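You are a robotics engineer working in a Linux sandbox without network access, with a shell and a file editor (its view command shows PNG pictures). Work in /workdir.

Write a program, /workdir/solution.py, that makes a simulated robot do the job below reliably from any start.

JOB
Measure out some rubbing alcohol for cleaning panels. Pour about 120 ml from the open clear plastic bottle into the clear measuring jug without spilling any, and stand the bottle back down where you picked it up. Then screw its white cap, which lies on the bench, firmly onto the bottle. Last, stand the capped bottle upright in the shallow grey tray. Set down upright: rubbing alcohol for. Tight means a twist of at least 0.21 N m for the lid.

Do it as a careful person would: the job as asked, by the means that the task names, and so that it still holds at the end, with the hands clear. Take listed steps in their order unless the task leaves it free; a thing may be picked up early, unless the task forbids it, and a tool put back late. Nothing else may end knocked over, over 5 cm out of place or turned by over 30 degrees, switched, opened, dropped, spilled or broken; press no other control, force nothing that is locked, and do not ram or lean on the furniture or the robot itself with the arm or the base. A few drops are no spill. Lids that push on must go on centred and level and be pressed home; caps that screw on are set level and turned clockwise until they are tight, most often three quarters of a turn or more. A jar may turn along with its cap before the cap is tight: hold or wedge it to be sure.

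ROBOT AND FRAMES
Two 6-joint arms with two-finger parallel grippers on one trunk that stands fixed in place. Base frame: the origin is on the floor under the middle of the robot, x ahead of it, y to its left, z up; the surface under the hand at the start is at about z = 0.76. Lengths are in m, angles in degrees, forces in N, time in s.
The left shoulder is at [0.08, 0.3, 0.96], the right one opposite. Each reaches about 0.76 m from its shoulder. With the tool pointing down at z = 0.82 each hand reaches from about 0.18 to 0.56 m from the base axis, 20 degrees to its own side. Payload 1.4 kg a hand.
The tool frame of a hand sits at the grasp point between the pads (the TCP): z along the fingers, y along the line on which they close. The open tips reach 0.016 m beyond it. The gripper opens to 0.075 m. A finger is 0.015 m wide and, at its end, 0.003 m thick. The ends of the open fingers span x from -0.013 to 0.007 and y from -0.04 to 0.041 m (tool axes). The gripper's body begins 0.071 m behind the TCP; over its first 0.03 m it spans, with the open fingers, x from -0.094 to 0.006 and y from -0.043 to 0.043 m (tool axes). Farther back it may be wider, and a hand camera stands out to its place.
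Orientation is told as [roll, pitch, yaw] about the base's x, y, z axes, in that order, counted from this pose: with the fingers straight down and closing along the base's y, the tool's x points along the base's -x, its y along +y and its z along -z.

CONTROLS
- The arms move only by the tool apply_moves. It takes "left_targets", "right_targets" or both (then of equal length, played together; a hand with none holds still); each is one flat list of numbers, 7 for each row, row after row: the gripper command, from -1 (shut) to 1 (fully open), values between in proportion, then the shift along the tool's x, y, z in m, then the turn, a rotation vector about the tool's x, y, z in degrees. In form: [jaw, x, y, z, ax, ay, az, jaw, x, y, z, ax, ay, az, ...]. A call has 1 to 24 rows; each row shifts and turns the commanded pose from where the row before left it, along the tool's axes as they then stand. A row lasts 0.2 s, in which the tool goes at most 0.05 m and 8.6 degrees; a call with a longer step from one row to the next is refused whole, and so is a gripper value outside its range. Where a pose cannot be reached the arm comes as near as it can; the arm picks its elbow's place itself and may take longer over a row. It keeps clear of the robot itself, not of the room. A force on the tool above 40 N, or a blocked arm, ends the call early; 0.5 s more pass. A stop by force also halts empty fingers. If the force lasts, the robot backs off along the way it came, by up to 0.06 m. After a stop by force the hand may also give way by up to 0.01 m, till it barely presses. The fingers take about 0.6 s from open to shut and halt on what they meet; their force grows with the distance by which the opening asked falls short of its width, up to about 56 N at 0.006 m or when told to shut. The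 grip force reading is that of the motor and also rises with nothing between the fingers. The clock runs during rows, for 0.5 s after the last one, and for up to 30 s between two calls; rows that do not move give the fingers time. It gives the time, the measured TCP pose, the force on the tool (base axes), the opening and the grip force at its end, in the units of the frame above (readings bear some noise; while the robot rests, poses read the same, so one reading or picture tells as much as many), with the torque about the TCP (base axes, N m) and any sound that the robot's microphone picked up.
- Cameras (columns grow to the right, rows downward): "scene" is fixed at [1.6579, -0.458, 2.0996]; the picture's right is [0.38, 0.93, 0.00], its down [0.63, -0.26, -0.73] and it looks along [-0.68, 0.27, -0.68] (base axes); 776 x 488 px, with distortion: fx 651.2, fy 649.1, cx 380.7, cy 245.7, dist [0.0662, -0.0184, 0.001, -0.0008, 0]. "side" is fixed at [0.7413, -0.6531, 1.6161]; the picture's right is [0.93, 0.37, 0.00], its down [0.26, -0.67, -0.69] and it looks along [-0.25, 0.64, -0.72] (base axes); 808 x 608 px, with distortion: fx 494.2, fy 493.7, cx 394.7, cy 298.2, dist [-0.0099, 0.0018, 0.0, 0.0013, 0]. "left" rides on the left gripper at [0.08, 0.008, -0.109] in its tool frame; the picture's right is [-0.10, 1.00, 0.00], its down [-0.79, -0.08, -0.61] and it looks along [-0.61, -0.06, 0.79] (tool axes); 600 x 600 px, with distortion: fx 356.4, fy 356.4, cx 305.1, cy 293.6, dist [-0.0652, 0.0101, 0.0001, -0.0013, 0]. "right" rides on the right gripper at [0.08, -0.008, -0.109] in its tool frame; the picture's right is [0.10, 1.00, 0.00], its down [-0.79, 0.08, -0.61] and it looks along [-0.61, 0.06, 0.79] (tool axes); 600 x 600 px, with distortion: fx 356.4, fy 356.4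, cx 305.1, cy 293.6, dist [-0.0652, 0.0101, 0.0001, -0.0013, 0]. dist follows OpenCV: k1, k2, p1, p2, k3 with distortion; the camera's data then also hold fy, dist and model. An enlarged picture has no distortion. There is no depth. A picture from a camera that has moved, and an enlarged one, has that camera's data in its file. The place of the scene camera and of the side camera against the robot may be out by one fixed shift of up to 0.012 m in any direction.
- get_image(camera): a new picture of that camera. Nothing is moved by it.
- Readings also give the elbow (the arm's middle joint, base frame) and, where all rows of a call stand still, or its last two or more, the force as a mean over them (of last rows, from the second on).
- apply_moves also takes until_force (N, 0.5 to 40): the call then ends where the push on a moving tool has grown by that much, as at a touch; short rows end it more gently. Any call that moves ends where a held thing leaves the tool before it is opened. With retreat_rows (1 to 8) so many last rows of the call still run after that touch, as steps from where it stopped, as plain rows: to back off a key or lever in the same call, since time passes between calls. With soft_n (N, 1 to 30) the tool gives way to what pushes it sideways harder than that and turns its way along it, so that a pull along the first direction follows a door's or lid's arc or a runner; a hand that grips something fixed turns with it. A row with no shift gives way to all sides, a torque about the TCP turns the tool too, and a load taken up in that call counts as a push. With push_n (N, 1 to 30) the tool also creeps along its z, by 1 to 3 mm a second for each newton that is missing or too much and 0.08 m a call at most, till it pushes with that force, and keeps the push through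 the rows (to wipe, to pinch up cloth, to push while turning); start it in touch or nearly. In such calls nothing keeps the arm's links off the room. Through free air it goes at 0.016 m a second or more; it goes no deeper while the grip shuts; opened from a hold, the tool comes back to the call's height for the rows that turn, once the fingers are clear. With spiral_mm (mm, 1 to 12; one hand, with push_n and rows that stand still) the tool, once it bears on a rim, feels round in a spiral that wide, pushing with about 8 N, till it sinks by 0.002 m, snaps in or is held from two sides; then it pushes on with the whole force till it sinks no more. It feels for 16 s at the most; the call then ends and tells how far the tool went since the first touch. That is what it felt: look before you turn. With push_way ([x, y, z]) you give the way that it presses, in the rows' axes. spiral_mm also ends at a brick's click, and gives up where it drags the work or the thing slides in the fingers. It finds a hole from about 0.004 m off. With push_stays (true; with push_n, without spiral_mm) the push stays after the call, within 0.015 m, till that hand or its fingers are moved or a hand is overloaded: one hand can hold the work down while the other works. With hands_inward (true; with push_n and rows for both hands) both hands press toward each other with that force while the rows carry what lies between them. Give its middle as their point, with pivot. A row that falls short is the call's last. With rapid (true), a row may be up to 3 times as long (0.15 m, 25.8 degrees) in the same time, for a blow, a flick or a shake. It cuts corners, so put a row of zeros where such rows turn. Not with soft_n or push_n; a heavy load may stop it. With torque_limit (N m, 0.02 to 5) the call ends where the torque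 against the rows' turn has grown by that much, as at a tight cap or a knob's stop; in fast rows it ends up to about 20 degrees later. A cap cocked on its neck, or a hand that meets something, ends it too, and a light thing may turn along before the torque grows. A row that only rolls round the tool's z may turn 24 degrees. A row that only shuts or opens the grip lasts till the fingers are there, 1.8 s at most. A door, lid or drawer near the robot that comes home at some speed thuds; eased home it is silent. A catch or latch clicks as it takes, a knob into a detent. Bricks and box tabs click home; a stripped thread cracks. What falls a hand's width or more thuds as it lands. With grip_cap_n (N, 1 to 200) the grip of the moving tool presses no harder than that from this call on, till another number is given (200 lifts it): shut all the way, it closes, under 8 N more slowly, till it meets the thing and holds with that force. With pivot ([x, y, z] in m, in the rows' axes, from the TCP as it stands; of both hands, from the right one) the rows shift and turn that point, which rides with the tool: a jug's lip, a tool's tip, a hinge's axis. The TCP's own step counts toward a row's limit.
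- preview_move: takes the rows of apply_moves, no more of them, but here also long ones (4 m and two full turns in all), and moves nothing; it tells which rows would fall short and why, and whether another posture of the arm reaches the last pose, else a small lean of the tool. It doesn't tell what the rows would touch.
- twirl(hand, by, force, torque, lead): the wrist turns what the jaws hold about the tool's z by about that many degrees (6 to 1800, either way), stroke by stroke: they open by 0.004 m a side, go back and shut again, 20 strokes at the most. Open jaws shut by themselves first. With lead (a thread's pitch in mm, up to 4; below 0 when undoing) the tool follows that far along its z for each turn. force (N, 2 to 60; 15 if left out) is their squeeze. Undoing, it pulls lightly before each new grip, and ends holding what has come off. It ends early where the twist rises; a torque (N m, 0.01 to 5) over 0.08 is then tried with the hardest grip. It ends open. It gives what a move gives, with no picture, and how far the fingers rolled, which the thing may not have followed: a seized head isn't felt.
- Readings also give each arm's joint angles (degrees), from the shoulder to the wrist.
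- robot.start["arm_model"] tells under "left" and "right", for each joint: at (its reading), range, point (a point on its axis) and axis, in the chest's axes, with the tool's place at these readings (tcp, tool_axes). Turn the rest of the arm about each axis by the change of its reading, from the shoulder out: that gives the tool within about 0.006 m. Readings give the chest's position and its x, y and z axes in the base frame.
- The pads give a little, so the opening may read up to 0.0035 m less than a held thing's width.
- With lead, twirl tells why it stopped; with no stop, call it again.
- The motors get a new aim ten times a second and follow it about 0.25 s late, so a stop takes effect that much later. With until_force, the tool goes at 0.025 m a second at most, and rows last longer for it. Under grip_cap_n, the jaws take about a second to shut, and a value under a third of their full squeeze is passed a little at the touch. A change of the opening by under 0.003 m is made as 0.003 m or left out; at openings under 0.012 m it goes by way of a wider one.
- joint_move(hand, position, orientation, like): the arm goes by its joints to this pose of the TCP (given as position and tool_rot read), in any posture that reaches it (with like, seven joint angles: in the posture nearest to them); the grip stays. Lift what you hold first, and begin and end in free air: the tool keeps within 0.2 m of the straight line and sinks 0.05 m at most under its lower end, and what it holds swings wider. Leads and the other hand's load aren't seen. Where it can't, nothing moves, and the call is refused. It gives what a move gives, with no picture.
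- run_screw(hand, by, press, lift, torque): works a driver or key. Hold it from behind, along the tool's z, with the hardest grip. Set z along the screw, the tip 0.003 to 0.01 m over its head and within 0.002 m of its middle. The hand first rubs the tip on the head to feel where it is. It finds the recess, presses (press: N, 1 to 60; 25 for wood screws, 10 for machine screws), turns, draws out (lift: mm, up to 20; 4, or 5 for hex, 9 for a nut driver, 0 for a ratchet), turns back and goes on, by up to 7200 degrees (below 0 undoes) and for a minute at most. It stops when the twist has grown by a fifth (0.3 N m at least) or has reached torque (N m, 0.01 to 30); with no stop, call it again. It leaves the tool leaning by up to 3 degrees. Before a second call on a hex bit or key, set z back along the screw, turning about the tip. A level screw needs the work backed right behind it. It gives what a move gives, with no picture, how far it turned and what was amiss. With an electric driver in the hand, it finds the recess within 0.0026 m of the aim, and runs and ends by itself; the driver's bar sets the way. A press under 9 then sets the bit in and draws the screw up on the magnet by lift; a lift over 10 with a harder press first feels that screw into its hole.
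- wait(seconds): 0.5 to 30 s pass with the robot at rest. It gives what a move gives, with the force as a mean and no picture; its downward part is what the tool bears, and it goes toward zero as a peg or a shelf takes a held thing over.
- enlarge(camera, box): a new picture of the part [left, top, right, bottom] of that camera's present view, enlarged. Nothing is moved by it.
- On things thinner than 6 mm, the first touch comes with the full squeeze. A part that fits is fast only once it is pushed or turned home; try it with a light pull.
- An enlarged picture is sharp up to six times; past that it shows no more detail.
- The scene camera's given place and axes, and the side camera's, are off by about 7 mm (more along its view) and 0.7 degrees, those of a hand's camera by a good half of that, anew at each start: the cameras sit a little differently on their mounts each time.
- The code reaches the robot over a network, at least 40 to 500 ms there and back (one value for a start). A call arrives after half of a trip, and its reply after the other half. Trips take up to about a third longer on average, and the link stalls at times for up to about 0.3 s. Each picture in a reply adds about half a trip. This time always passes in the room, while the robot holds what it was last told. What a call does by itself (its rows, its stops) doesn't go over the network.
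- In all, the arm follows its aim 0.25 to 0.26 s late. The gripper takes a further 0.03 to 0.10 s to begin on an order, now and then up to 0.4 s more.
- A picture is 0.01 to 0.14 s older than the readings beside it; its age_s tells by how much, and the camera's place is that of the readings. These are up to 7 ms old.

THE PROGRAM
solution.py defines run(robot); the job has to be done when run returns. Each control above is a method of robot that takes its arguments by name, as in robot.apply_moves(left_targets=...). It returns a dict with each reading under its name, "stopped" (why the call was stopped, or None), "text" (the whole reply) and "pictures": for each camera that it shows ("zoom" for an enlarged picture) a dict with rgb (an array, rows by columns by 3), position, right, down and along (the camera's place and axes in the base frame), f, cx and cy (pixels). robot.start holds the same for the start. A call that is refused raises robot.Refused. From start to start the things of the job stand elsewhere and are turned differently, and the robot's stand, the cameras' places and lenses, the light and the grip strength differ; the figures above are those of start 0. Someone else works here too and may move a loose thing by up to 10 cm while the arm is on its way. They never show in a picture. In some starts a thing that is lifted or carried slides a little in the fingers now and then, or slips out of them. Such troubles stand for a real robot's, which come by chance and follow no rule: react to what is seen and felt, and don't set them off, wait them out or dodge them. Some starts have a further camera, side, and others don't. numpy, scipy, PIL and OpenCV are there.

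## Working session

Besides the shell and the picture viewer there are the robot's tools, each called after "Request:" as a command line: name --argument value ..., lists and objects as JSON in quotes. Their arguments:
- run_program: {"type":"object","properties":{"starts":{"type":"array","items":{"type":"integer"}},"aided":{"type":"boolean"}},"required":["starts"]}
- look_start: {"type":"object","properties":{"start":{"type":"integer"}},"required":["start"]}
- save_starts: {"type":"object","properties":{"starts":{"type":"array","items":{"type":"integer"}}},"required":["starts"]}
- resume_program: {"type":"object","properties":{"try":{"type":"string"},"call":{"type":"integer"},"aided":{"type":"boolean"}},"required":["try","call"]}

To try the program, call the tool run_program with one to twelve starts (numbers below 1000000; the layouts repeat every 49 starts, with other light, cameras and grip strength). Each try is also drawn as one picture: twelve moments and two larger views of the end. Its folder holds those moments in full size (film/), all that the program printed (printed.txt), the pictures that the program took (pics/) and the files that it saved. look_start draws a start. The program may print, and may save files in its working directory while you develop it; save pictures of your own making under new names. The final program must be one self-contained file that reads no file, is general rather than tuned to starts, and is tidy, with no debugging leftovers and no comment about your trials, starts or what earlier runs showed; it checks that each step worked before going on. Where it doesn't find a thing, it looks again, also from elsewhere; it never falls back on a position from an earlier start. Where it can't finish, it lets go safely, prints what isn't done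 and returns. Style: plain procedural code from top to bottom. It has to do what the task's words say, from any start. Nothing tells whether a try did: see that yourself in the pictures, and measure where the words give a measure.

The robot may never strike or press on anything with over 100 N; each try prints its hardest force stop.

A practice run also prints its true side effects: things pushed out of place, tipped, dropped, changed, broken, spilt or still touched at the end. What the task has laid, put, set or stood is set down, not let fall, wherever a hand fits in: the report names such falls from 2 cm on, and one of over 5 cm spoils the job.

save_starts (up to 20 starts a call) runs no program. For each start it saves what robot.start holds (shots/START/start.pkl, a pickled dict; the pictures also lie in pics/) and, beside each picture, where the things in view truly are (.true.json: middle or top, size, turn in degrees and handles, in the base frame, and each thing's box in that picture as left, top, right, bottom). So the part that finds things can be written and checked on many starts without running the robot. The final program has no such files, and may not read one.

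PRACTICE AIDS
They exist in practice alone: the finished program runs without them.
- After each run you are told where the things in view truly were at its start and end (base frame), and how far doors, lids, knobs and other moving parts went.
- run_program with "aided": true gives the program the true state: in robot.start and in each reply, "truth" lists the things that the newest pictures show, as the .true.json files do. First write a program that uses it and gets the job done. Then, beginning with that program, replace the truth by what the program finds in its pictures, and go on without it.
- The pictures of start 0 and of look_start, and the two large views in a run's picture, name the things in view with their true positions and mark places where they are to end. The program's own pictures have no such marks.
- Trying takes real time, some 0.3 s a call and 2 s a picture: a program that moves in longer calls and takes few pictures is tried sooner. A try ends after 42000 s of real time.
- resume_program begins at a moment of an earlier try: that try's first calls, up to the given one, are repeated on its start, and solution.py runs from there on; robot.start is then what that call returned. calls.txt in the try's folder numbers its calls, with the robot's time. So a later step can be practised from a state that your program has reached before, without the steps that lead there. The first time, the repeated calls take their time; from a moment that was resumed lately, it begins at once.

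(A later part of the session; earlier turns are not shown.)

```bash
cd /workdir && cat parts/c_cam.py parts/d_room.py
```

```text
# ---------------------------------------------------------------- pictures
# A view is a picture with its camera's true place C and axes A (columns: right, down, along).

def rays(view, pixels):
    """Directions, in the camera's axes, of these pixels."""
    K = np.array([[view["f"], 0, view["cx"]], [0, view["fy"], view["cy"]], [0, 0, 1]])
    flat = cv2.undistortPoints(np.asarray(pixels, float).reshape(-1, 1, 2), K, view["dist"]).reshape(-1, 2)
    return np.c_[flat, np.ones(len(flat))]


def project(view, points):
    """Pixels of points; those behind the camera or far outside its field land far off the picture."""
    d = (np.asarray(points) - view["C"]) @ view["A"]
    depth = np.maximum(d[..., 2], 1e-6)
    x, y = d[..., 0] / depth, d[..., 1] / depth
    r2 = x * x + y * y
    k1, k2, p1, p2 = view["dist"][:4]
    scale = 1 + k1 * r2 + k2 * r2 * r2
    u = view["cx"] + view["f"] * (x * scale + 2 * p1 * x * y + p2 * (r2 + 2 * x * x))
    v = view["cy"] + view["fy"] * (y * scale + 2 * p2 * x * y + p1 * (r2 + 2 * y * y))
    return np.where((r2 < 3)[..., None], np.stack([u, v], -1), -5000.0)


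def make_view(picture):
    return {"rgb": np.asarray(picture["rgb"]), "f": picture["f"], "fy": picture.get("fy", picture["f"]),
            "cx": picture["cx"], "cy": picture["cy"], "dist": np.asarray(picture.get("dist", np.zeros(5)), float),
            "C": np.asarray(picture["position"], float), "A": camera_axes(picture)}


def rib_direction(view, shade, usable):
    """The direction in which the mat's ribs seem to run, and the pixels that show ribs."""
    smooth = cv2.GaussianBlur(shade, (0, 0), 0.8)
    gx, gy = cv2.Scharr(smooth, -1, 1, 0) / 32, cv2.Scharr(smooth, -1, 0, 1) / 32
    a, b, c = (cv2.GaussianBlur(t, (0, 0), 3) for t in (gx * gx, gx * gy, gy * gy))
    picked = np.zeros_like(usable)
    picked[4:-4:3, 4:-4:3] = True
    picked &= usable & (np.hypot(a - c, 2 * b) > 0.6 * (a + c + 1e-5))
    if picked.sum() < 600:
        return None, None
    across = 0.5 * np.arctan2(2 * b, a - c)[picked]
    pixels, along = np.argwhere(picked)[:, ::-1], np.c_[-np.sin(across), np.cos(across)]
    normals = unit(np.cross(rays(view, pixels - along), rays(view, pixels + along)) @ view["A"].T)
    direction = np.array([0.0, 1.0, 0.0])
    for width in (0.2, 0.15, 0.1, 0.07, 0.05, 0.03, 0.03, 0.03):
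        weight = np.clip(1 - (normals @ direction / width) ** 2, 0, 1) ** 2
        direction = np.linalg.eigh((normals * weight[:, None]).T @ normals)[1][:, 0]
        direction = direction * np.sign(direction[1])
    agree = np.zeros_like(shade)
    agree[picked] = weight > 0.3
    return direction, usable & (cv2.blur(agree, (15, 15)) > 0.6 / 9)


def level_on_mat(view, doubt):
    """The camera's height and axes, and their weights, as the mat's evenly spaced ribs give them; or None."""
    grey = view["rgb"].mean(2).astype(np.float32)
    shade = np.log(grey + 10)
    directions = rays(view, np.argwhere(grey >= 0)[:, ::-1]).reshape(*grey.shape, 3)
    usable = (unit(directions) @ view["A"][2] < -0.3) & (cv2.dilate(cv2.blur(grey, (7, 7)), np.ones((7, 7))) < 135)
    direction, ribs = rib_direction(view, shade, usable)
    if direction is None or ribs.sum() < 9000:
        return None
    A = swing(direction, [0, 1, 0]) @ view["A"]
    ripple = np.clip(shade - cv2.GaussianBlur(shade, (0, 0), 8), -0.25, 0.25)[ribs]
    d = directions[ribs] @ A.T
    profile, bins = np.histogram(np.arctan2(d[:, 0], -d[:, 2]), np.arange(-1.3, 1.3, 0.002), weights=ripple)
    angles, profile = bins[:-1][profile != 0] + 0.001, profile[profile != 0]

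    def power(phases, weights):
        wave = np.exp(2j * np.pi / RIB * phases)
        return sum(np.abs(w @ weights) ** 2 for w in (wave, wave * wave, wave * wave * wave))

    heights = view["C"][2] - BENCH + np.arange(-0.003, 0.003, 0.0005 / doubt) * doubt
    tilts = np.radians(np.arange(-doubt, doubt, 0.15))
    powers = np.array([power(heights[:, None] * np.tan(angles + tilt), profile) for tilt in tilts])
    i, j = np.unravel_index(powers.argmax(), powers.shape)
    A = spin([0, -tilts[i], 0]) @ A
    every = max(1, len(ripple) // 25000)
    d, ripple = directions[ribs][::every] @ A.T, ripple[::every]

    def blur(x):
        turned = d @ spin(x[:3] * 0.003).T
        return -power((heights[j] + x[3] * 0.001) * turned[:, 0] / -turned[:, 2], ripple) / len(ripple) / (ripple @ ripple)

    best = minimize(blur, np.zeros(4), method="BFGS", options={"gtol": 1e-4})
    if -best.fun < 0.15:
        return None
    h = heights[j]
    x, y = (h * d[:, :2] / -d[:, 2:]).T
    slopes = np.c_[x * y / h, -h - x * x / h, -y, x / h, np.ones(len(x))] * ripple[:, None]
    scale = np.array([0.0002, 0.0005, 0.0002, 0.0005])
    spread = np.linalg.inv(slopes.T @ slopes / (ripple @ ripple))[:4, :4] * np.outer(scale, scale)
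    weights = np.linalg.inv(np.linalg.cholesky(spread + np.diag([0.0017, 0.0017, 0.0017, 0.0005]) ** 2))
    return BENCH + h + best.x[3] * 0.001, spin(best.x[:3] * 0.003) @ A, weights


def place_view(arm, view):
    """Give a view the place that the arm's model, as it now stands, finds for it."""
    C, A = camera_at(arm, true_pose(arm, view["q"]))
    view["C"], view["A"] = C + A @ view["offset"], A @ view["crop"]
    return view


def look(arm, box=None, level=True):
    """A view from the hand's camera, enlarged if a box is given. Whole views also refine the arm's model."""
    robot, hand, q = arm["robot"], arm["hand"], joints_now(arm)
    shift, axes = arm["mount_read"]
    if box is None:
        view = make_view(robot.get_image(camera=hand)["pictures"][hand])
        R = view["A"] @ axes.T
        q = solve_chain(arm, view["C"] - R @ shift, R, q, 0)[0]
    else:
        view = make_view(robot.enlarge(camera=hand, box=[int(v) for v in box])["pictures"]["zoom"])
    p, R = chain(arm, q)[:2]
    view.update(q=q, hand=hand, offset=(view["C"] - p - R @ shift) @ R @ axes, crop=(R @ axes).T @ view["A"])
    place_view(arm, view)
    if box is None and level:
        levelled = level_on_mat(view, 10.0 if len(arm["levelled"]) < 3 else 2.0)
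        if levelled:
            arm["levelled"].append((q, *levelled))
            calibrate(arm)
            place_view(arm, view)
    view["free"] = free_pixels(view, np.vstack([robot_balls(arm, q), robot_balls(arm["other"])]))
    return view


def look_closely(arm, point, radius):
    """An enlarged view of a ball of this radius round a point."""
    C, A = camera_at(arm, pose_now(arm))
    half = np.clip(arm["lens"]["f"] * radius / ((point - C) @ A[:, 2]), 50, 280)
    u, v = np.clip(project({**arm["lens"], "C": C, "A": A}, point), half, arm["width"] - 1 - half)
    return look(arm, [u - half, v - half, u + half, v + half])


def free_pixels(view, balls):
    """Which pixels the robot doesn't cover."""
    free = np.full(view["rgb"].shape[:2], 255, np.uint8)
    depths = (balls[:, :3] - view["C"]) @ view["A"][:, 2]
    for (u, v), depth, radius in zip(project(view, balls[:, :3]), depths, balls[:, 3]):
        if depth > 0.02 and u > -4000:
            cv2.circle(free, (int(u), int(v)), int(view["f"] * (radius + 0.004) / depth), 0, -1)
    return free


# ---------------------------------------------------------------- room to move
# The robot's parts and what it holds are balls (x, y, z, radius). The things on the bench are
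# upright cylinders and boxes.

def balls_between(a, b, radius, spacing=0.02):
    n = int(np.ceil(np.linalg.norm(np.subtract(b, a)) / spacing)) + 1
    return np.c_[np.linspace(a, b, n), np.full(n, radius)]


def hand_balls(opening):
    """The hand in its tool axes."""
    balls = [balls_between((-0.044, 0, -0.095), (-0.044, 0, -0.19), 0.029),
             balls_between((0.0, 0, -0.13), (0.07, 0, -0.122), 0.008),
             balls_between((0.087, -0.006, -0.119), (0.087, 0.006, -0.119), 0.021)]
    for y in (-0.031, 0.0, 0.031):
        balls.append(balls_between((-0.082, y, -0.078), (-0.006, y, -0.078), 0.014))
    for side in (-1, 1):
        for x, z, thick in ((-0.006, 0.014, 0.003), (-0.018, 0.0, 0.006), (-0.036, -0.02, 0.010),
                            (-0.055, -0.04, 0.019), (-0.081, -0.06, 0.028)):
            y = side * (opening + thick) / 2
            balls.append(balls_between((x, y, z), (0.007 - thick / 2, y, z), thick / 2 + 0.001, 0.012))
    return np.vstack(balls)


def placed(balls, pose):
    return np.c_[pose[0] + balls[:, :3] @ pose[1].T, balls[:, 3]]


def robot_balls(arm, q=None, opening=None):
    """An arm with its hand and what it holds, in a posture or as it stands."""
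    q = joints_now(arm) if q is None else q
    p, R, points, axes = chain(arm, q + joint_errors(arm, q))
    hand = np.vstack([hand_balls(gap(arm) if opening is None else opening), arm["load"]])
    balls = np.vstack([balls_between(points[1], points[2], 0.042, 0.04), balls_between(points[2], points[3], 0.04, 0.03),
                       balls_between(points[3], points[4] + 0.028 * axes[4], 0.04, 0.03), placed(hand, (p, R))])
    return placed(balls, (arm["shift"], arm["foot"]))
```

```bash
cd /workdir && cat parts/e_find.py
```

```text
# ---------------------------------------------------------------- finding things
# A round thing is known by its outline, a table of probes. Each probe compares the picture just
# inside and just outside of an edge. Its columns: height, radius, angle from the side that faces the
# camera (nan on a silhouette), side of the silhouette, slope of the wall, kind of edge, weight.

# The inside is brighter, is darker, is seen through plastic, is the mat seen through plastic, or just differs.
BRIGHT, DARK, VEIL, HAZE, ANY = range(5)


def arc(z, radius, first, last, n, kind, weight=1.0):
    return [(z, radius, np.radians(a), 0, 0, kind, weight) for a in np.linspace(first, last, n)]


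def flanks(z0, r0, z1, r1, n, kind, weight=1.0):
    return [(z, r, np.nan, side, (r1 - r0) / (z1 - z0), kind, weight)
            for side in (-1, 1) for z, r in np.linspace((z0, r0), (z1, r1), n)]


OUTLINES = {name: np.array(probes) for name, probes in {
    "cap": arc(0.0005, 0.016, -75, 75, 9, BRIGHT) + arc(0.0155, 0.0156, 105, 255, 9, BRIGHT)
    + flanks(0.003, 0.016, 0.013, 0.016, 3, BRIGHT),
    "bottle": flanks(0.038, 0.031, 0.092, 0.031, 8, BRIGHT) + arc(0.034, 0.031, -70, 70, 10, BRIGHT)
    + arc(0.096, 0.031, 110, 250, 10, BRIGHT, 0.7) + arc(0.142, 0.0162, 0, 340, 18, BRIGHT, 0.5)
    + arc(0.142, 0.0128, 0, 340, 18, DARK, 0.3) + flanks(0.006, 0.031, 0.028, 0.031, 3, VEIL, 0.5),
    "jug": flanks(0.006, 0.0502, 0.12, 0.0585, 14, VEIL, 0.7) + arc(0.145, 0.06, 100, 260, 16, VEIL, 0.7)
    + arc(0.0, 0.0495, -75, 75, 14, HAZE) + arc(0.004, 0.048, 80, 280, 18, HAZE),
}.items()}


def shade_at(view, pixels, blur):
    """Log colours at these pixels, blurred by so many pixels."""
    level = max(0, int(round(2 * np.log2(blur / 0.6))))
    shades = view.setdefault("shades", {})
    if level not in shades:
        shades[level] = cv2.GaussianBlur(np.log(view["rgb"].astype(np.float32) + 12), (0, 0), 0.6 * 2 ** (level / 2))
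    return cv2.remap(shades[level], pixels.astype(np.float32), None, cv2.INTER_LINEAR, borderMode=cv2.BORDER_REPLICATE)


def seen_at(view, pixels):
    return cv2.remap(view["free"], pixels.astype(np.float32), None, cv2.INTER_NEAREST) > 0


def edge_votes(view, points, tangents, kinds, reach):
    """How well each edge shows (-1 to 1), and whether it is in sight. The inside lies left of the tangent."""
    inward = reach * unit(np.cross(view["C"] - points, tangents))
    inner, outer = project(view, points + inward), project(view, points - inward)
    seen = seen_at(view, inner) & seen_at(view, outer)
    if not seen.any():
        return np.zeros(seen.shape), seen
    blur = 0.22 * np.median(np.linalg.norm(inner[seen] - outer[seen], axis=1))
    inside, outside = shade_at(view, inner, blur), shade_at(view, outer, blur)
    step = (inside - outside).mean(-1)
    dim = np.tanh((4.95 - outside.mean(-1)) / 0.15)
    bluer = np.tanh((inside - outside) @ [-20, 0, 20]) * np.exp(-step * step * 2)
    veil, haze = step * dim / 0.2, step / 0.3
    differs = np.linalg.norm(inside - outside, axis=-1)
    votes = np.choose(kinds, [step / (np.abs(step) + 0.35), -step / (np.abs(step) + 0.35),
                              1.2 * veil / (1 + veil * veil) + 0.3 * bluer,
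                              (1.2 * haze / (1 + haze * haze) + 0.3 * bluer) * (dim + 1) / 2,
                              differs / (differs + 0.3) - 0.2])
    return votes * seen, seen


def outline_votes(view, outline, bases, axes, reach):
    z, r, angle, side, slope, kind = outline.T[:6]
    to_camera = view["C"] - bases
    height = (to_camera * axes).sum(1, keepdims=True)
    away = np.linalg.norm(to_camera - height * axes, axis=1, keepdims=True)
    u = ((to_camera - height * axes) / away)[:, None]
    w = np.cross(axes[:, None], u)
    angle = np.where(side == 0, angle, side * np.arccos(np.clip((r + slope * (height - z)) / away, -1, 1)))[..., None]
    out = np.cos(angle) * u + np.sin(angle) * w
    points = bases[:, None] + z[:, None] * axes[:, None] + r[:, None] * out
    tangents = np.where(side[:, None] == 0, np.cos(angle) * w - np.sin(angle) * u,
                        side[:, None] * (axes[:, None] + slope[:, None] * out))
    return edge_votes(view, points, tangents, kind.astype(int), reach)


def outline_score(views, outline, bases, axes, reach):
    """For each base point and axis, how well the outline shows in the views; and in how many views' worth."""
    axes, weights = np.broadcast_to(axes, bases.shape), outline[:, 6] / outline[:, 6].sum()
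    votes, seen = np.sum([np.array(outline_votes(view, outline, bases, axes, reach)) @ weights for view in views], 0)
    return votes / (seen + 0.15 * len(views)), seen


def close_in(score, spans, reaches, samples=300):
    """The numbers, each within about its span of zero, that score best as the probes' reach narrows."""
    random = np.random.default_rng(0)
    best, spread = np.zeros(len(spans)), np.diag(np.square(spans) / 3)
    for reach in reaches:
        tried = np.vstack([best, random.multivariate_normal(best, spread, samples)])
        scores = score(tried, reach)
        top = tried[np.argsort(-scores)[:max(8, samples // 25)]]
        best, spread = top[:4].mean(0), 1.2 * np.cov(top.T) + 0.06 * spread
    return best, scores.max()


def find_standing(views, name, near=None, within=0.0):
    """The foot of a round thing that stands on the bench, anywhere or near a place, and how well it shows."""
    outline = OUTLINES[name]
    if near is None:
        spots = np.mgrid[0.26:0.80:0.009, -0.66:0.62:0.009].reshape(2, -1).T
    else:
        spots = np.mgrid[-within:within + 0.001:0.006, -within:within + 0.001:0.006].reshape(2, -1).T + near[:2]
    spots = np.c_[spots, np.full(len(spots), BENCH)]
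    scores = outline_score(views, outline[::2] if near is None else outline, spots, UP, 0.007)[0]
    found = []
    while len(found) < 3 and scores.max() > -1:
        spot = spots[scores.argmax()]
        scores[np.linalg.norm(spots - spot, axis=1) < 0.025] = -1
        shift, score = close_in(lambda x, reach: outline_score(views, outline, spot + x @ np.eye(2, 3), UP, reach)[0],
                                [0.009, 0.009], [0.004, 0.003, 0.002, 0.002], 100)
        found.append((spot + shift @ np.eye(2, 3), score))
    return max(found, key=lambda each: each[1])


def find_handle(views, jug):
    """The azimuth of the jug's handle, told by the red numbers of the scale, which lie 84 degrees before it."""
    azimuths = np.arange(0, 360, 3)
    heights = np.array([0.0345, 0.05, 0.065, 0.079, 0.0935, 0.1065, 0.1195])
    outward = np.array([heading(azimuth - 84) for azimuth in azimuths])
    points = jug + outward[:, None] * (0.0495 + 0.0735 * heights)[:, None] + heights[:, None] * UP
    scores = np.zeros(len(azimuths))
    for view in views:
        pixels = project(view, points)
        redness, seen = shade_at(view, pixels, 0.9) @ [1, -1, 0], seen_at(view, pixels)
        ripple = np.tanh(np.diff(redness) * [-1, 1, -1, 1, -1, 1] / 0.05)
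        scores += (ripple * seen[:, 1:] * seen[:, :-1]).sum(1)
    return azimuths[sum(np.roll(scores, k) for k in (-2, -1, 0, 1, 2)).argmax()]


def tray_score(views, places, reach):
    """For each place (x, y, azimuth), how well the tray's outline shows in the views."""
    steps = np.linspace(-0.75, 0.75, 6)
    spots = np.array([(k, step) for k in (1, -1) for step in steps] + [(step, k) for k in (1, -1) for step in steps])
    turns = np.exp(1j * np.radians(places[:, 2:]))
    rim, out = places[:, :2] @ [[1], [1j]] + turns * (spots * TRAY[:2] @ [1, 1j]), turns * (np.fix(spots) @ [1, 1j])
    rim, out = (np.stack([z.real, z.imag, 0 * z.real], -1) for z in (rim, out))
    votes, seen = 0, 0
    for view in views:
        facing = ((view["C"] - rim) * out).sum(-1, keepdims=True) > 0
        points = rim + BENCH * UP + np.where(facing, -0.005 * out, TRAY[2] * UP)
        view_votes, view_seen = edge_votes(view, points, np.cross(UP, out), BRIGHT, reach)
        votes, seen = votes + view_votes.mean(1), seen + view_seen.mean(1)
    return votes / (seen + 0.15 * len(views))


def find_tray(views, near=None, within=0.0):
    """The tray's place (x, y, azimuth), anywhere or near a place, and how well it shows."""
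    if near is None:
        places = np.mgrid[0.3:0.74:0.025, -0.66:0.62:0.025, 0:180:10].reshape(3, -1).T
    else:
        places = np.mgrid[-within:within + 0.001:0.015, -within:within + 0.001:0.015, -30:31:6].reshape(3, -1).T + near
    place = places[tray_score(views, places, 0.02).argmax()]
    found = []
    for first in (place, place + [0, 0, 90]):
        shift, score = close_in(lambda x, reach: tray_score(views, first + x, reach), [0.04, 0.04, 8],
                                [0.02, 0.012, 0.008, 0.005, 0.004])
        found.append((first + shift, score))
    return max(found, key=lambda each: each[1])


def fit_mount(arm, views):
    """Find where the camera sits on the hand from the outline of the open fingers in its views."""
    corners = np.array([(-0.0493, 0.0405, -0.0285), (-0.0086, 0.0381, 0.0155), (0.005, 0.0381, 0.0155),
                        (0.005, 0.0404, 0.0155), (0.0067, 0.0467, -0.0195), (0.0067, 0.0616, -0.0535)])
    probes = np.array([(a + (b - a) * (k + 0.5) / n, b - a)
                       for a, b, n in zip(corners, corners[1:], (8, 2, 2, 6, 6)) for k in range(n)])
    points, tangents = np.vstack([probes, probes * [1, -1, 1]]).transpose(1, 0, 2)
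    on_hand = [{**view, "C": arm["mount_read"][0], "A": arm["mount_read"][1], "free": np.ones_like(view["free"])}
               for view in views]

    def score(shifts, reach):
        return np.mean([edge_votes(view, points - shifts[:, None], tangents, ANY, reach)[0] for view in on_hand], (0, 2))

    arm["mount_shift"] = close_in(score, [0.008] * 3, [0.004, 0.003, 0.002, 0.0012, 0.0008, 0.0006, 0.0006])[0]
    calibrate(arm)
```

```bash
cd /workdir && cat dev/build.sh dev/x_common.py dev/x5.py dev/x7.py dev/x8.py
```

```text
#!/bin/bash
cd /workdir; cat parts/*.py "$@" > solution.py


import pickle, time
np.set_printoptions(precision=4,suppress=True,linewidth=200)
def setup(robot):
    L,R=make_arm(robot,'left'),make_arm(robot,'right'); L['other']=R; R['other']=L
    return L,R
def truth(arm,name,reply=None):
    for t in (reply or arm['reply']).get('truth',[]):
        if t['name'].startswith(name) and 'centre' in t: return t
def goq(arm,pose,**kw):
    q=joints_for(arm,pose,joints_now(arm))
    if q is None: q=joints_for(arm,pose)
    assert q is not None,pose
    s=play(arm,joint_line(arm,joints_now(arm),q,**kw))
    if s: print('STOP',s)
VIEWS=[]
def shot(arm,tag,**kw):
    v=look(arm,**kw); v['tag']=tag; v['pose']=pose_now(arm); v['t']=arm['reply']['t']; VIEWS.append(v); return v
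def zoom_box(arm,point,radius):
    v=dict(arm['lens']); v['C'],v['A']=camera_at(arm,pose_now(arm))
    u=project(v,point); r=max(50,v['f']*radius/((point-v['C'])@v['A'][:,2]))
    r=min(r,299); u=np.clip(u,r,599-r)
    return [u[0]-r,u[1]-r,u[0]+r,u[1]+r]
def watch_pose(arm,target,az,elev,dist,ahead=14):
    """camera at dist from target, which appears `ahead` degrees from the optical axis toward the free side"""
    R=aim(az,elev+37.7-ahead)
    C=target-dist*(heading(az)*np.cos(np.radians(elev))-UP*np.sin(np.radians(elev)))
    return C-R@arm['mount'][0],R
def quick_cal(L,R):
    rows=[[1,0,0,-0.04,0,0,0]]*3
    take_reply(L,L['robot'].apply_moves(left_targets=sum(rows,[]),right_targets=sum(rows,[])))
    for arm in (L,R):
        s=arm['side']
        for p,az,pitch,roll in (((.42,.3,1.03),0,70,0),((.44,.12,1.03),-25,70,60),((.5,.1,1.03),-30,55,-60),((.4,.15,1.02),-20,45,0)):
            goq(arm,(np.array(p)*[1,s,1],aim(az*s,pitch,roll*s))); v=shot(arm,'cal'); print(arm['hand'],bool(v['levelled']),arm['offsets'])
        goq(arm,(np.array([.36,.3*s,1.02]),aim(0,65)))
def save_state(L,R,name='state.pkl',**extra):
    pickle.dump(([{k:v for k,v in a.items() if k not in('robot','other')} for a in (L,R)],extra),open(name,'wb'))
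def load_state(robot,name):
    (L,R),extra=pickle.load(open(name,'rb'))
    for a in (L,R): a['robot']=robot; a['reply']=robot.start
    L['other']=R;R['other']=L
    return L,R,extra
def status(arm,tag):
    r=arm['reply'];h=arm['hand']; b=truth(arm,'rubb'); c=truth(arm,'lid')
    print(tag,r['t'],h[0],pose_now(arm)[0],'gap',gap(arm),r[h+'_finger_force'],r[h+'_wrist_force'],r[h+'_torque'],r['stopped'],b and (b['centre'],b['tilt'],b['yaw']),c and (c['centre'],c['tilt'],c['yaw']),[ (k,r[k]) for k in r if 'sound' in k or 'hear' in k])
_send=send
def send(arm,rows,**o):
    s=_send(arm,rows,**o)
    if s: print('STOPPED',arm['hand'],arm['reply']['t'],s)
    return s
def st(arm,tag):
    r=arm['reply'];h=arm['hand']; o=arm['other']['hand']; b=truth(arm,'rubb'); c=truth(arm,'lid'); P=pose_now(arm)
    print(tag,r['t'],P[0],'az %.0f'%bearing(np.cross(P[1][:,1],UP)),'gap',gap(arm),r[h+'_finger_force'],r[h+'_wrist_force'],r[h+'_torque'],'o',r[o+'_torque'][2],'B',b and (b['centre'],b['tilt'],b['yaw']),'C',c and (c['centre'],c['tilt'],c['yaw']),b and c and ((c['yaw']-b['yaw'])%360),r['stopped'],[ (k,r[k]) for k in r if 'sound' in k or 'hear' in k])
def rows_for(arm,poses):
    qs=postures_along(arm,poses,joints_now(arm)); rows=[]
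    for a,c in zip(qs,qs[1:]):
        (p0,R0),(p1,R1)=chain(arm,a)[:2],chain(arm,c)[:2]
        rows.append([arm['jaw'],*(R0.T@(p1-p0)),*np.degrees(spin_of(R0.T@R1))])
    return rows
def orbit(arm,point,axis,deg,step=4,sink=0,**o):
    p,R=pose_now(arm); n=int(np.ceil(abs(deg)/step))
    return send(arm,rows_for(arm,[(point+turn(axis,deg*k/n)@(p-point)-sink*k/n*axis,turn(axis,deg*k/n)@R) for k in range(n+1)]),**o)
def run(robot):
  L,R,_=load_state(robot,'/workdir/runs/009_start0/state.pkl')
  V=pickle.load(open('/workdir/runs/009_start0/views.pkl','rb'))
  try:
    b=np.array([.474,.085,.839]); j=np.array([.5784,.3369,BENCH]); az=bearing(b-[.06,.3,0])
    p,Rh=V[11]['pose']; lip=Rh.T@(np.r_[b[:2],BENCH+.158]-p); ax=Rh.T@UP
    a2=bearing(j-[.06,.3,0]); d=heading(a2-75); psi=-42
    def pose(t):
        h=np.interp(t,[0,30,60,70,80,90,110],[.18,.16,.107,.081,.067,.051,.046])
        Rt=turn(np.cross(UP,d),t)@turn(UP,bearing(d)-psi-az)@Rh
        return j+0.012*d+(0.145+h)*UP-Rt@lip,Rt
    now=[0]
    def tilt(t,rate):
        n=max(1,int(np.ceil(abs(t-now[0])/rate/0.2)))
        poses=[pose(x) for x in np.linspace(now[0],t,n+1)]; now[0]=t
        qs=postures_along(L,poses,joints_now(L)); rows=[]
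        for a,c in zip(qs,qs[1:]):
            (p0,R0),(p1,R1)=chain(L,a)[:2],chain(L,c)[:2]
            rows.append([-1,*(R0.T@(p1-p0)),*np.degrees(spin_of(R0.T@R1))])
        send(L,rows)
    def rep(tag):
        P=pose_now(L); print(tag,L['reply']['t'],'tilt %.1f'%angle_between(P[1]@ax,UP),'lip',P[0]+P[1]@lip-j-[0,0,.145],time.time()-t0)
    t0=time.time()
    P=pose_now(L); move(L,(P[0]+0.04*UP,P[1])); move(L,pose(0),0.015,4); settle(L,pose(0),0.003); rep('up')
    W=next(W for W in (watch_pose(R,j+0.02*UP,bearing(j-[.3,-.3,0]),20,dd,29) for dd in np.arange(.42,.8,.02)) if joints_for(R,W) is not None); move(R,W); wait(R,1)
    box=zoom_box(R,j+0.025*UP,0.075); box2=zoom_box(R,j+0.185*UP-0.02*d,0.075)
    tilt(60,20); settle(L,pose(60),0.003,2); tilt(72,10); rep('72'); shot(R,'watch',level=False); shot(R,'lip',box=box2)
    save_state(L,R)
    tilt(92,14); rep('92'); shot(R,'lip',box=box2); shot(R,'jug',box=box); shot(R,'lip',box=box2)
    tilt(97,10); rep('97'); shot(R,'lip',box=box2); shot(R,'jug',box=box); shot(R,'lip',box=box2); shot(R,'jug',box=box)
    tilt(45,35); rep('45'); shot(R,'lip',box=box2); tilt(0,30); wait(L,1); rep('0'); shot(R,'watch',level=False); shot(R,'jug',box=box); shot(L,'held',level=False)
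    shot(R,'bottle',box=zoom_box(R,j+0.24*UP,0.09))
  finally:
    pickle.dump(VIEWS,open('views.pkl','wb'))
def run(robot):
  L,R=setup(robot)
  try:
    b=np.array(truth(L,'rubb')['centre']); c=np.array(truth(L,'lid')['centre'])
    quick_cal(L,R)
    az=bearing(b-[.06,-.3,0]); Rg=aim(az,15); g=np.r_[b[:2],BENCH+0.088]-0.003*heading(az)
    goq(R,(g-0.07*heading(az)+0.12*UP,aim(az,35))); shot(R,'pre0')
    move(R,(g-0.07*heading(az)+.01*UP,Rg)); settle(R,(g-0.07*heading(az)+.005*UP,Rg)); shot(R,'pre',level=False)
    move(R,(g,Rg),0.012); settle(R,(g,Rg)); shot(R,'in',level=False); st(R,'in')
    set_jaw(R,0,grip_cap_n=25); st(R,'shut'); shot(R,'held',level=False)
    p,Rh=pose_now(R); lip=Rh.T@(np.r_[b[:2],BENCH+.158]-p)
    move(R,(g+0.08*UP,Rg),0.012); st(R,'lift')
    top=np.array([.40,0,.98]); Rb=turn(UP,100-az)@Rh; H=(top-Rb@lip,Rb)
    move(R,(H[0]+[0,-.18,0],turn(UP,70-az)@Rh),.015); st(R,'parked')
    az=bearing(c-[.06,.3,0]); Rg=aim(az,50); g=np.r_[c[:2],BENCH+.0205]-.005*heading(az)
    set_jaw(L,.055)
    goq(L,(g+0.20*UP-.05*heading(az),aim(az,60))); move(L,(g+.05*UP-.03*heading(az),Rg)); shot(L,'cpre'); move(L,(g+.02*UP,Rg)); settle(L,(g+.02*UP,Rg)); move(L,(g,Rg),.005); settle(L,(g,Rg)); st(L,'in'); shot(L,'cin',level=False)
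    set_jaw(L,0,grip_cap_n=20); st(L,'shut'); shot(L,'cheld',level=False); shot(L,'cheldz',box=zoom_box(L,c,.03))
    p,Rc=pose_now(L); mid=Rc.T@(c-p)
    move(L,(g+.03*UP,Rg)); Rs=turn(UP,-50-az)@Rc; move(L,(top+.06*UP-.06*heading(-50),Rs)); st(L,'up')
    move(R,H,.015); settle(R,H); st(R,'there')
    P=(top+.025*UP-Rs@mid,Rs); move(L,P); settle(L,P); st(L,'over')
    shot(L,'over',level=False); shot(L,'overz',box=zoom_box(L,top,.04)); shot(R,'holder',level=False); robot.get_image(camera='scene')
    save_state(L,R,mid=mid,lip=lip)
    def want(h):
        B=truth(L,'rubb'); ax=pose_now(R)[1]@Rh.T@UP
        return np.array(B['centre'])+(.079+h)*ax-np.array(truth(L,'lid')['centre']),ax
    for h in (.018,.014,.012,.010,.008,.005,.002,-.001,-.003,-.004):
        e,ax=want(h); move(L,(pose_now(L)[0]+e,Rs),.002); st(L,'h %.3f'%h)
        if h in (.012,.005,-.004): shot(L,'onz',box=zoom_box(L,top,.04))
    for k in range(9):
        cc=pose_now(L)[0]+pose_now(L)[1]@mid; ax=want(0)[1]
        for i in range(3):
            s=orbit(L,cc,ax,-20,3,.0004,torque_limit=.3); st(L,'turn')
            if s: break
        set_jaw(L,.044); st(L,'open')
        if s: break
        orbit(L,cc,ax,60,7); cc=np.array(truth(L,'lid')['centre']); P=(cc-Rs@mid,Rs); settle(L,P); shot(L,'re',box=zoom_box(L,top,.04)); set_jaw(L,0,grip_cap_n=30); st(L,'regrip')
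    shot(L,'end',box=zoom_box(L,top,.04))
  finally:
    pickle.dump(VIEWS,open('views.pkl','wb'))
SURVEY=(((.36,.30,1.05),0,70,0),((.42,.42,1.04),15,65,60),((.46,.10,1.04),-30,55,-60),((.38,.14,1.04),-35,62,0))
def run(robot):
  L,R=setup(robot)
  try:
    T={t['name'][:4].strip():t for t in robot.start['truth'] if 'centre' in t and 'size' in t}
    for arm in (L,R):
        p,Rr=pose_now(arm); goq(arm,(p+.14*UP,aim(bearing(p-arm['points'][0]),62)))
    for arm in (L,R):
        s=arm['side']
        for p,az,pitch,roll in SURVEY:
            goq(arm,(np.array(p)*[1,s,1],aim(az*s,pitch,roll*s))); v=shot(arm,'cal')
        goq(arm,(np.array([.45,.40*s,1.12]),aim(40*s,12))); shot(arm,'fingers',level=False)
        goq(arm,(np.array([.33,.3*s,1.05]),aim(-20*s,65))); shot(arm,'rest')
    b=np.array(T['rubb']['centre']); j=np.array(T['meas']['centre'])-0.016*heading(T['meas']['yaw']); j[2]=BENCH
    az=bearing(b-[.06,.3,0])
    W=next(W for W in (watch_pose(L,b,az,el,dd,20) for el in (40,30,20) for dd in np.arange(.30,.5,.02)) if joints_for(L,W) is not None and W[0][2]>.96); goq(L,W); shot(L,'peek')
    goq(L,(np.array([.33,.3,1.05]),aim(-20,65)))
    W=next(W for W in (watch_pose(R,j+0.02*UP,bearing(j-[.25,-.3,0]),24,dd,27) for dd in np.arange(.42,.8,.02)) if joints_for(R,W) is not None and W[0][2]>.965); goq(R,W); shot(R,'watch'); shot(R,'jugz',box=zoom_box(R,j+0.07*UP,0.12))
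    save_state(L,R,truth=T)
  finally:
    for v in VIEWS: v['rgb']=cv2.imencode('.png',v['rgb'])[1].tobytes()
    pickle.dump(VIEWS,open('views.pkl','wb'))
```

```bash
cd /workdir && cat dev/env.py dev/t_band.py dev/vw.py dev/t_pour.py dev/t_two.py dev/t_find.py; ls runs/010_start0 runs/012_start0 runs/013_start1
```

```text
import sys,glob,pickle,json,time,os
for f in sorted(glob.glob('/workdir/parts/*.py')): exec(compile(open(f).read(),f,'exec'))
np.set_printoptions(precision=4,suppress=True,linewidth=200)
def views(run):
    V=pickle.load(open(glob.glob('/workdir/runs/'+run+'*')[0]+'/views.pkl','rb'))
    for v in V:
        if isinstance(v['rgb'],bytes): v['rgb']=cv2.imdecode(np.frombuffer(v['rgb'],np.uint8),1)
    return V
def draw(im,uv,col,sc=1):
    if np.abs(uv).max()<4000: cv2.polylines(im,[np.round(((uv+.5)*sc-.5)*16).astype(np.int32)],False,col,1,cv2.LINE_AA,4)
def dots(im,uv,col,sc=1,r=1):
    for u in np.reshape(uv,(-1,2)):
        if np.abs(u).max()<4000: cv2.circle(im,tuple(np.round(((u+.5)*sc-.5)*16).astype(int)),r*16,col,-1,cv2.LINE_AA,4)
def circ(c,r,n=64):
    t=np.linspace(0,2*np.pi,n)
    return np.c_[c[0]+r*np.cos(t),c[1]+r*np.sin(t),np.full(n,c[2])]
def bgr(v,gamma=1): return (255*(v['rgb'][:,:,::-1]/255.)**gamma).astype(np.uint8).copy()
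def tile(ims,cols,name='v/a.png',size=None):
    if size: ims=[cv2.resize(i,None,fx=size/i.shape[1],fy=size/i.shape[1],interpolation=cv2.INTER_AREA) for i in ims]
    H=max(i.shape[0] for i in ims);W=max(i.shape[1] for i in ims)
    o=np.zeros((H*((len(ims)+cols-1)//cols),W*cols,3),np.uint8)
    for k,i in enumerate(ims): o[(k//cols)*H:(k//cols)*H+i.shape[0],(k%cols)*W:(k%cols)*W+i.shape[1]]=i if i.ndim==3 else i[...,None]
    cv2.imwrite(name,o)
class Rb: pass
def fake(s):
    rb=Rb(); rb.start=pickle.load(open(f'/workdir/shots/{s}/start.pkl','rb'))
    L,R=make_arm(rb,'left'),make_arm(rb,'right'); L['other']=R; R['other']=L
    return L,R
def true_things(s):
    return {t['name'][:4].strip():t for t in json.load(open(f'/workdir/shots/{s%49}/pics/000_scene.true.json'))['things'] if 'centre' in t and 'size' in t}
def load(run):
    d=glob.glob('/workdir/runs/'+run)[0]; V=views(run+'/../'+os.path.basename(d)+'/.') if 0 else pickle.load(open(d+'/views.pkl','rb'))
    (L,R),extra=pickle.load(open(d+'/state.pkl','rb')); L['other']=R; R['other']=L
    for v in V:
        if isinstance(v['rgb'],bytes): v['rgb']=cv2.imdecode(np.frombuffer(v['rgb'],np.uint8),1)
    return L,R,V,extra
def feet(T):
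    f=lambda n:np.r_[T[n]['centre'][:2],BENCH]
    return {'bottle':f('rubb'),'cap':f('lid'),'jug':f('meas')-.014*heading(T['meas']['yaw']),'tray':f('tray')}
S13=[1,4,10,11,19,22,31,35,40,46,56,57]
def show_outline(im,v,outline,base,axis=UP,col=(0,255,0),sc=1):
    g=globals(); old=g['edge_votes']; got=[]
    g['edge_votes']=lambda view,points,t,k,r: got.append(points)
    outline_votes(v,outline,base[None],axis[None],.001); g['edge_votes']=old
    dots(im,project(v,got[0][0]),col,sc)
exec(open('/workdir/dev/env.py').read())
ims=[]
for run in ('009_start0','010_start0'):
    V=views(run); print([(i,v['tag']) for i,v in enumerate(V)][-30:])
    J=[v for v in V if v['tag']=='jug']
    for v in J: v['free']=np.full(v['rgb'].shape[:2],255,np.uint8)
    j=np.array([.5784,.3369,BENCH])
    x,sc=close_in(lambda x,r:outline_score([J[0]],OUTLINES['jug'],j+x,UP,r)[0],[.015,.015,.002],[.006,.004,.003,.002,.001,.001]); j=j+x; print(x,sc)
    for v in J:
        a0=bearing(v['C']-j); z,a=np.mgrid[.032:-.004:181j,-65:65:260j]; r=.0495+.0735*z
        P=j+np.stack([r*np.cos(np.radians(a+a0)),r*np.sin(np.radians(a+a0)),z],-1)
        S=shade_at(v,project(v,P),1.0).mean(-1); im=cv2.cvtColor(np.clip((S-3.9)*200,0,255).astype(np.uint8),cv2.COLOR_GRAY2BGR)
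        pr=S.mean(1); draw(im,np.c_[(pr-3.9)*200,np.arange(181)],(0,0,255)); im[140,::4]=(0,255,0); ims.append(cv2.resize(im,None,fx=1.5,fy=1.5))
tile(ims,5)
#!/usr/bin/env python3
"""vw.py run cols size sel...   sel = tag or index or a:b"""
import sys,pickle,numpy as np,cv2,glob
run=glob.glob('runs/'+sys.argv[1]+'*')[0] if not sys.argv[1].endswith('.pkl') else None
V=pickle.load(open(run+'/views.pkl' if run else sys.argv[1],'rb')); cols=int(sys.argv[2]); S=int(sys.argv[3]); ims=[]
idx=[]
for s in sys.argv[4:]:
    if s.lstrip('-').isdigit(): idx.append(int(s))
    elif ':' in s: idx+=list(range(len(V)))[slice(*[int(a) if a else None for a in s.split(':')])]
    else: idx+=[i for i,v in enumerate(V) if v.get('tag')==s]
if not idx: print([(i,v.get('tag')) for i,v in enumerate(V)]); sys.exit()
for i in idx:
    v=V[i]; im=v['rgb']
    if isinstance(im,(bytes,)): im=cv2.imdecode(np.frombuffer(im,np.uint8),1)
    im=im[::-1,::-1,::-1].copy(); sc=S/im.shape[1]
    im=cv2.resize(im,None,fx=sc,fy=sc,interpolation=cv2.INTER_AREA if sc<1 else cv2.INTER_CUBIC)
    cv2.putText(im,f"{i} {v.get('tag')}",(5,15),0,0.5,(0,0,255),1); ims.append(im)
H=max(i.shape[0] for i in ims);W=max(i.shape[1] for i in ims)
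o=np.zeros((H*((len(ims)+cols-1)//cols),W*cols,3),np.uint8)
for k,i in enumerate(ims): o[(k//cols)*H:(k//cols)*H+i.shape[0],(k%cols)*W:(k%cols)*W+i.shape[1]]=i
cv2.imwrite('v/a.png',o)
exec(open('/workdir/dev/env.py').read())
L,R=fake(0)
def bottle_balls():
    return np.vstack([balls_between((0,0,.025),(0,0,.11),.0315,.01),balls_between((0,0,.13),(0,0,.15),.016,.01),np.c_[circ((0,0,.004),.027,12),np.full(12,.004)]])
def clear(balls,j,yaw):
    d=balls[:,:3]-j; r=np.hypot(d[:,0],d[:,1])
    c=np.hypot(np.maximum(r-.060,0),np.maximum(d[:,2]-.146,0))-balls[:,3]
    h=heading(yaw); u=d@h; v=d@np.cross(UP,h)
    c2=np.sqrt(np.maximum(np.abs(u-.075)-.03,0)**2+np.maximum(np.abs(v)-.01,0)**2+np.maximum(d[:,2]-.135,0)**2)-balls[:,3]
    return min(c.min(),c2.min())
if __name__=='__main__':
  for p0 in (10,22,35):
    for psi in (30,45,55,65,90):
        Rh=aim(0,p0); g=np.array([.006,0,.072]); out=[]
        B=np.vstack([placed(hand_balls(.06),(g,Rh)),bottle_balls()]); B[:,2]-=.158
        for T in (60,70,80,90,100,110):
            Rt=turn([0,1,0],T)@turn(UP,-psi)
            for h in np.arange(0,.2,.001):
                if min(clear(placed(B,(np.array([.015,0,.145+h]),Rt)),np.zeros(3),y) for y in (150,180,210,240,270))>.010: break
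            out.append(h)
        print(p0,psi,np.array(out))
  for s in range(49):
    t=true_things(s); j=np.array(t['meas']['centre'])-0.016*heading(t['meas']['yaw']); j[2]=BENCH
    res=[]
    for arm in (L,R):
      a2=bearing(j-[.06,.3*arm['side'],0])
      for sg in (1,-1):
        ok=[]
        for dd in range(30,150,15):
            d=heading(a2+sg*dd); q=None; Rh=aim(0,22); lip=Rh.T@np.array([-.006,0,.086]); good=True
            for T,h in ((0,.175),(30,.15),(60,.09),(80,.06),(95,.043),(110,.035)):
                Rt=turn(np.cross(UP,d),T)@turn(UP,bearing(d)-sg*48)@Rh
                q=joints_for(arm,(j+.015*d+(.145+h)*UP-Rt@lip,Rt),q,6)
                if q is None: good=False;break
            if good: ok.append(dd)
        res.append((min(ok),max(ok)) if ok else None)
    print(s,j[:2],res)
exec(open('/workdir/dev/env.py').read())
from scipy.spatial import cKDTree
def cloud(gap):
    poly=np.array([(.007,.016),(-.008,.016),(-.055,-.033),(-.094,-.055),(-.094,-.072),(.007,-.072)],np.float32)
    P=[]
    for x in np.arange(-.094,.0071,.002):
        for z in np.arange(-.072,.0161,.002):
            if cv2.pointPolygonTest(poly*1000,(float(x*1000),float(z*1000)),True)>=-0.1:
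                t=np.interp(-z,[-.016,.02,.06],[.003,.010,.028])
                for y in np.linspace(0,t,max(2,int(t/.003))):
                    P+=[(x,gap/2+y,z),(x,-gap/2-y,z)]
    for x in np.arange(-.094,.0071,.003):
        for y in np.arange(-.043,.0431,.003):
            for z in (-.066,-.078,-.09): P.append((x,y,z))
    return np.array(P)
H=cloud(.06); C=cloud(.041)
prof=lambda z: np.interp(z,[0,.108,.138,.14,.164,.165],[.031,.031,.013,.016,.016,0])
for p,h,d in ((22,.072,.006),(22,.066,0),(22,.066,-.005),(26,.056,0),(26,.056,-.005),(15,.083,0),(30,.046,-.006)):
    W=np.array([d,0,h])+H@aim(0,p).T; T=cKDTree(W)
    body=W[np.abs(W[:,1])<.028]
    print('p',p,'h',h,'d',d,'top %.3f'%W[:,2].max(),'body to bottle %.3f'%(np.hypot(body[:,0],body[:,1])-prof(body[:,2]))[body[:,2]<.165].min())
    for cp in (90,70):
        print('   ',cp,np.array([T.query(np.array([0,0,.164])+C@aim(a,cp).T)[0].min() for a in range(0,181,15)]).round(3)*1000)
print('---')
for p,h,d in ((22,.066,-.004),(15,.083,-.004),(15,.083,.002)):
    W=np.array([d,0,h])+H@aim(0,p).T; T=cKDTree(W); print(p,h,d)
    for cp in (120,105,90,75,60,45,30,15):
        tip=.150+ .016*np.sin(np.radians(cp))-.002
        c=np.array([0,0,.152])
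        print('   ',cp,np.array([T.query(c+(C-[0,0,.011])@aim(a,cp).T)[0].min() for a in range(0,181,15)]).round(3)*1000)
for s in range(49):
    t=true_things(s); f=lambda n:np.array(t[n]['centre'][:2]); D=lambda p:'(%.2f,%.2f) L%.2f R%.2f'%(*p,np.hypot(*(p-[.06,.3])),np.hypot(*(p-[.06,-.3])))
    print(s,'b',D(f('rubb')),'c',D(f('lid')),'j',f('meas').round(2),int(t['meas']['yaw']),'t',f('tray').round(2),int(t['tray']['yaw']))
exec(open('/workdir/dev/env.py').read())
E=[]
for s in S13:
    L,R,V,e=load(f'013_start{s}'); F=feet(e['truth'])
    W=[place_view(L if v['hand']=='left' else R,v) for v in V if v['tag'] in('cal','rest')]
    out=f'{s:3d}'
    spots=np.mgrid[0.26:0.80:0.009, -0.66:0.62:0.009].reshape(2, -1).T; spots=np.c_[spots,np.full(len(spots),BENCH)]
    for n in ('bottle','cap','jug'):
        p,sc=find_standing(W,n); out+=f'  {n} {((p-F[n])[:2]*1000).round()} {sc:.2f}'
        sp=spots[np.linalg.norm(spots-F[n],axis=1)>.05]; sc,seen=outline_score(W,OUTLINES[n],sp,UP,.007); i=sc.argmax()
        t0,seen0=outline_score(W,OUTLINES[n],F[n][None],UP,.007)
        out+=' (%.2f false %.2f %.2f)'%(t0[0],sc[i],find_standing(W,n,sp[i],.01)[1])
    out+=' handle %d'%((find_handle(W,p)-e['truth']['meas']['yaw']+180)%360-180)
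    t=time.time(); p,sc=find_tray(W); out+=' tray %s %.0f %.2f %.1fs'%(((p[:2]-F['tray'][:2])*1000).round(),(p[2]-e['truth']['tray']['yaw']+90)%180-90,sc,time.time()-t)
    print(out,flush=True)
runs/010_start0:
calls.txt
film
film.png
pics
printed.txt
solution.py
state.pkl
views.pkl

runs/012_start0:
calls.txt
film
film.png
pics
printed.txt
solution.py
state.pkl
views.pkl

runs/013_start1:
calls.txt
film
film.png
pics
printed.txt
solution.py
state.pkl
views.pkl
```

View /workdir/start0/pics/000_scene.png

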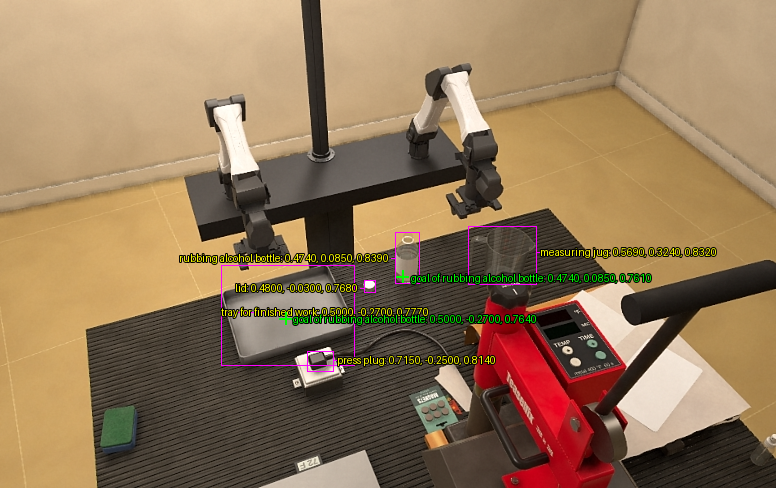

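```bash
cd /workdir && python3 dev/vw.py 012 4 400 && python3 dev/vw.py 012 4 450 pre in held cpre cin cheldz over overz
```

```text
[(0, 'cal'), (1, 'cal'), (2, 'cal'), (3, 'cal'), (4, 'cal'), (5, 'cal'), (6, 'cal'), (7, 'cal'), (8, 'pre0'), (9, 'pre'), (10, 'in'), (11, 'held'), (12, 'cpre'), (13, 'cin'), (14, 'cheld'), (15, 'cheldz'), (16, 'over'), (17, 'overz'), (18, 'holder'), (19, 'onz'), (20, 'onz'), (21, 'onz'), (22, 're'), (23, 're'), (24, 're'), (25, 're'), (26, 're'), (27, 'end')]
```

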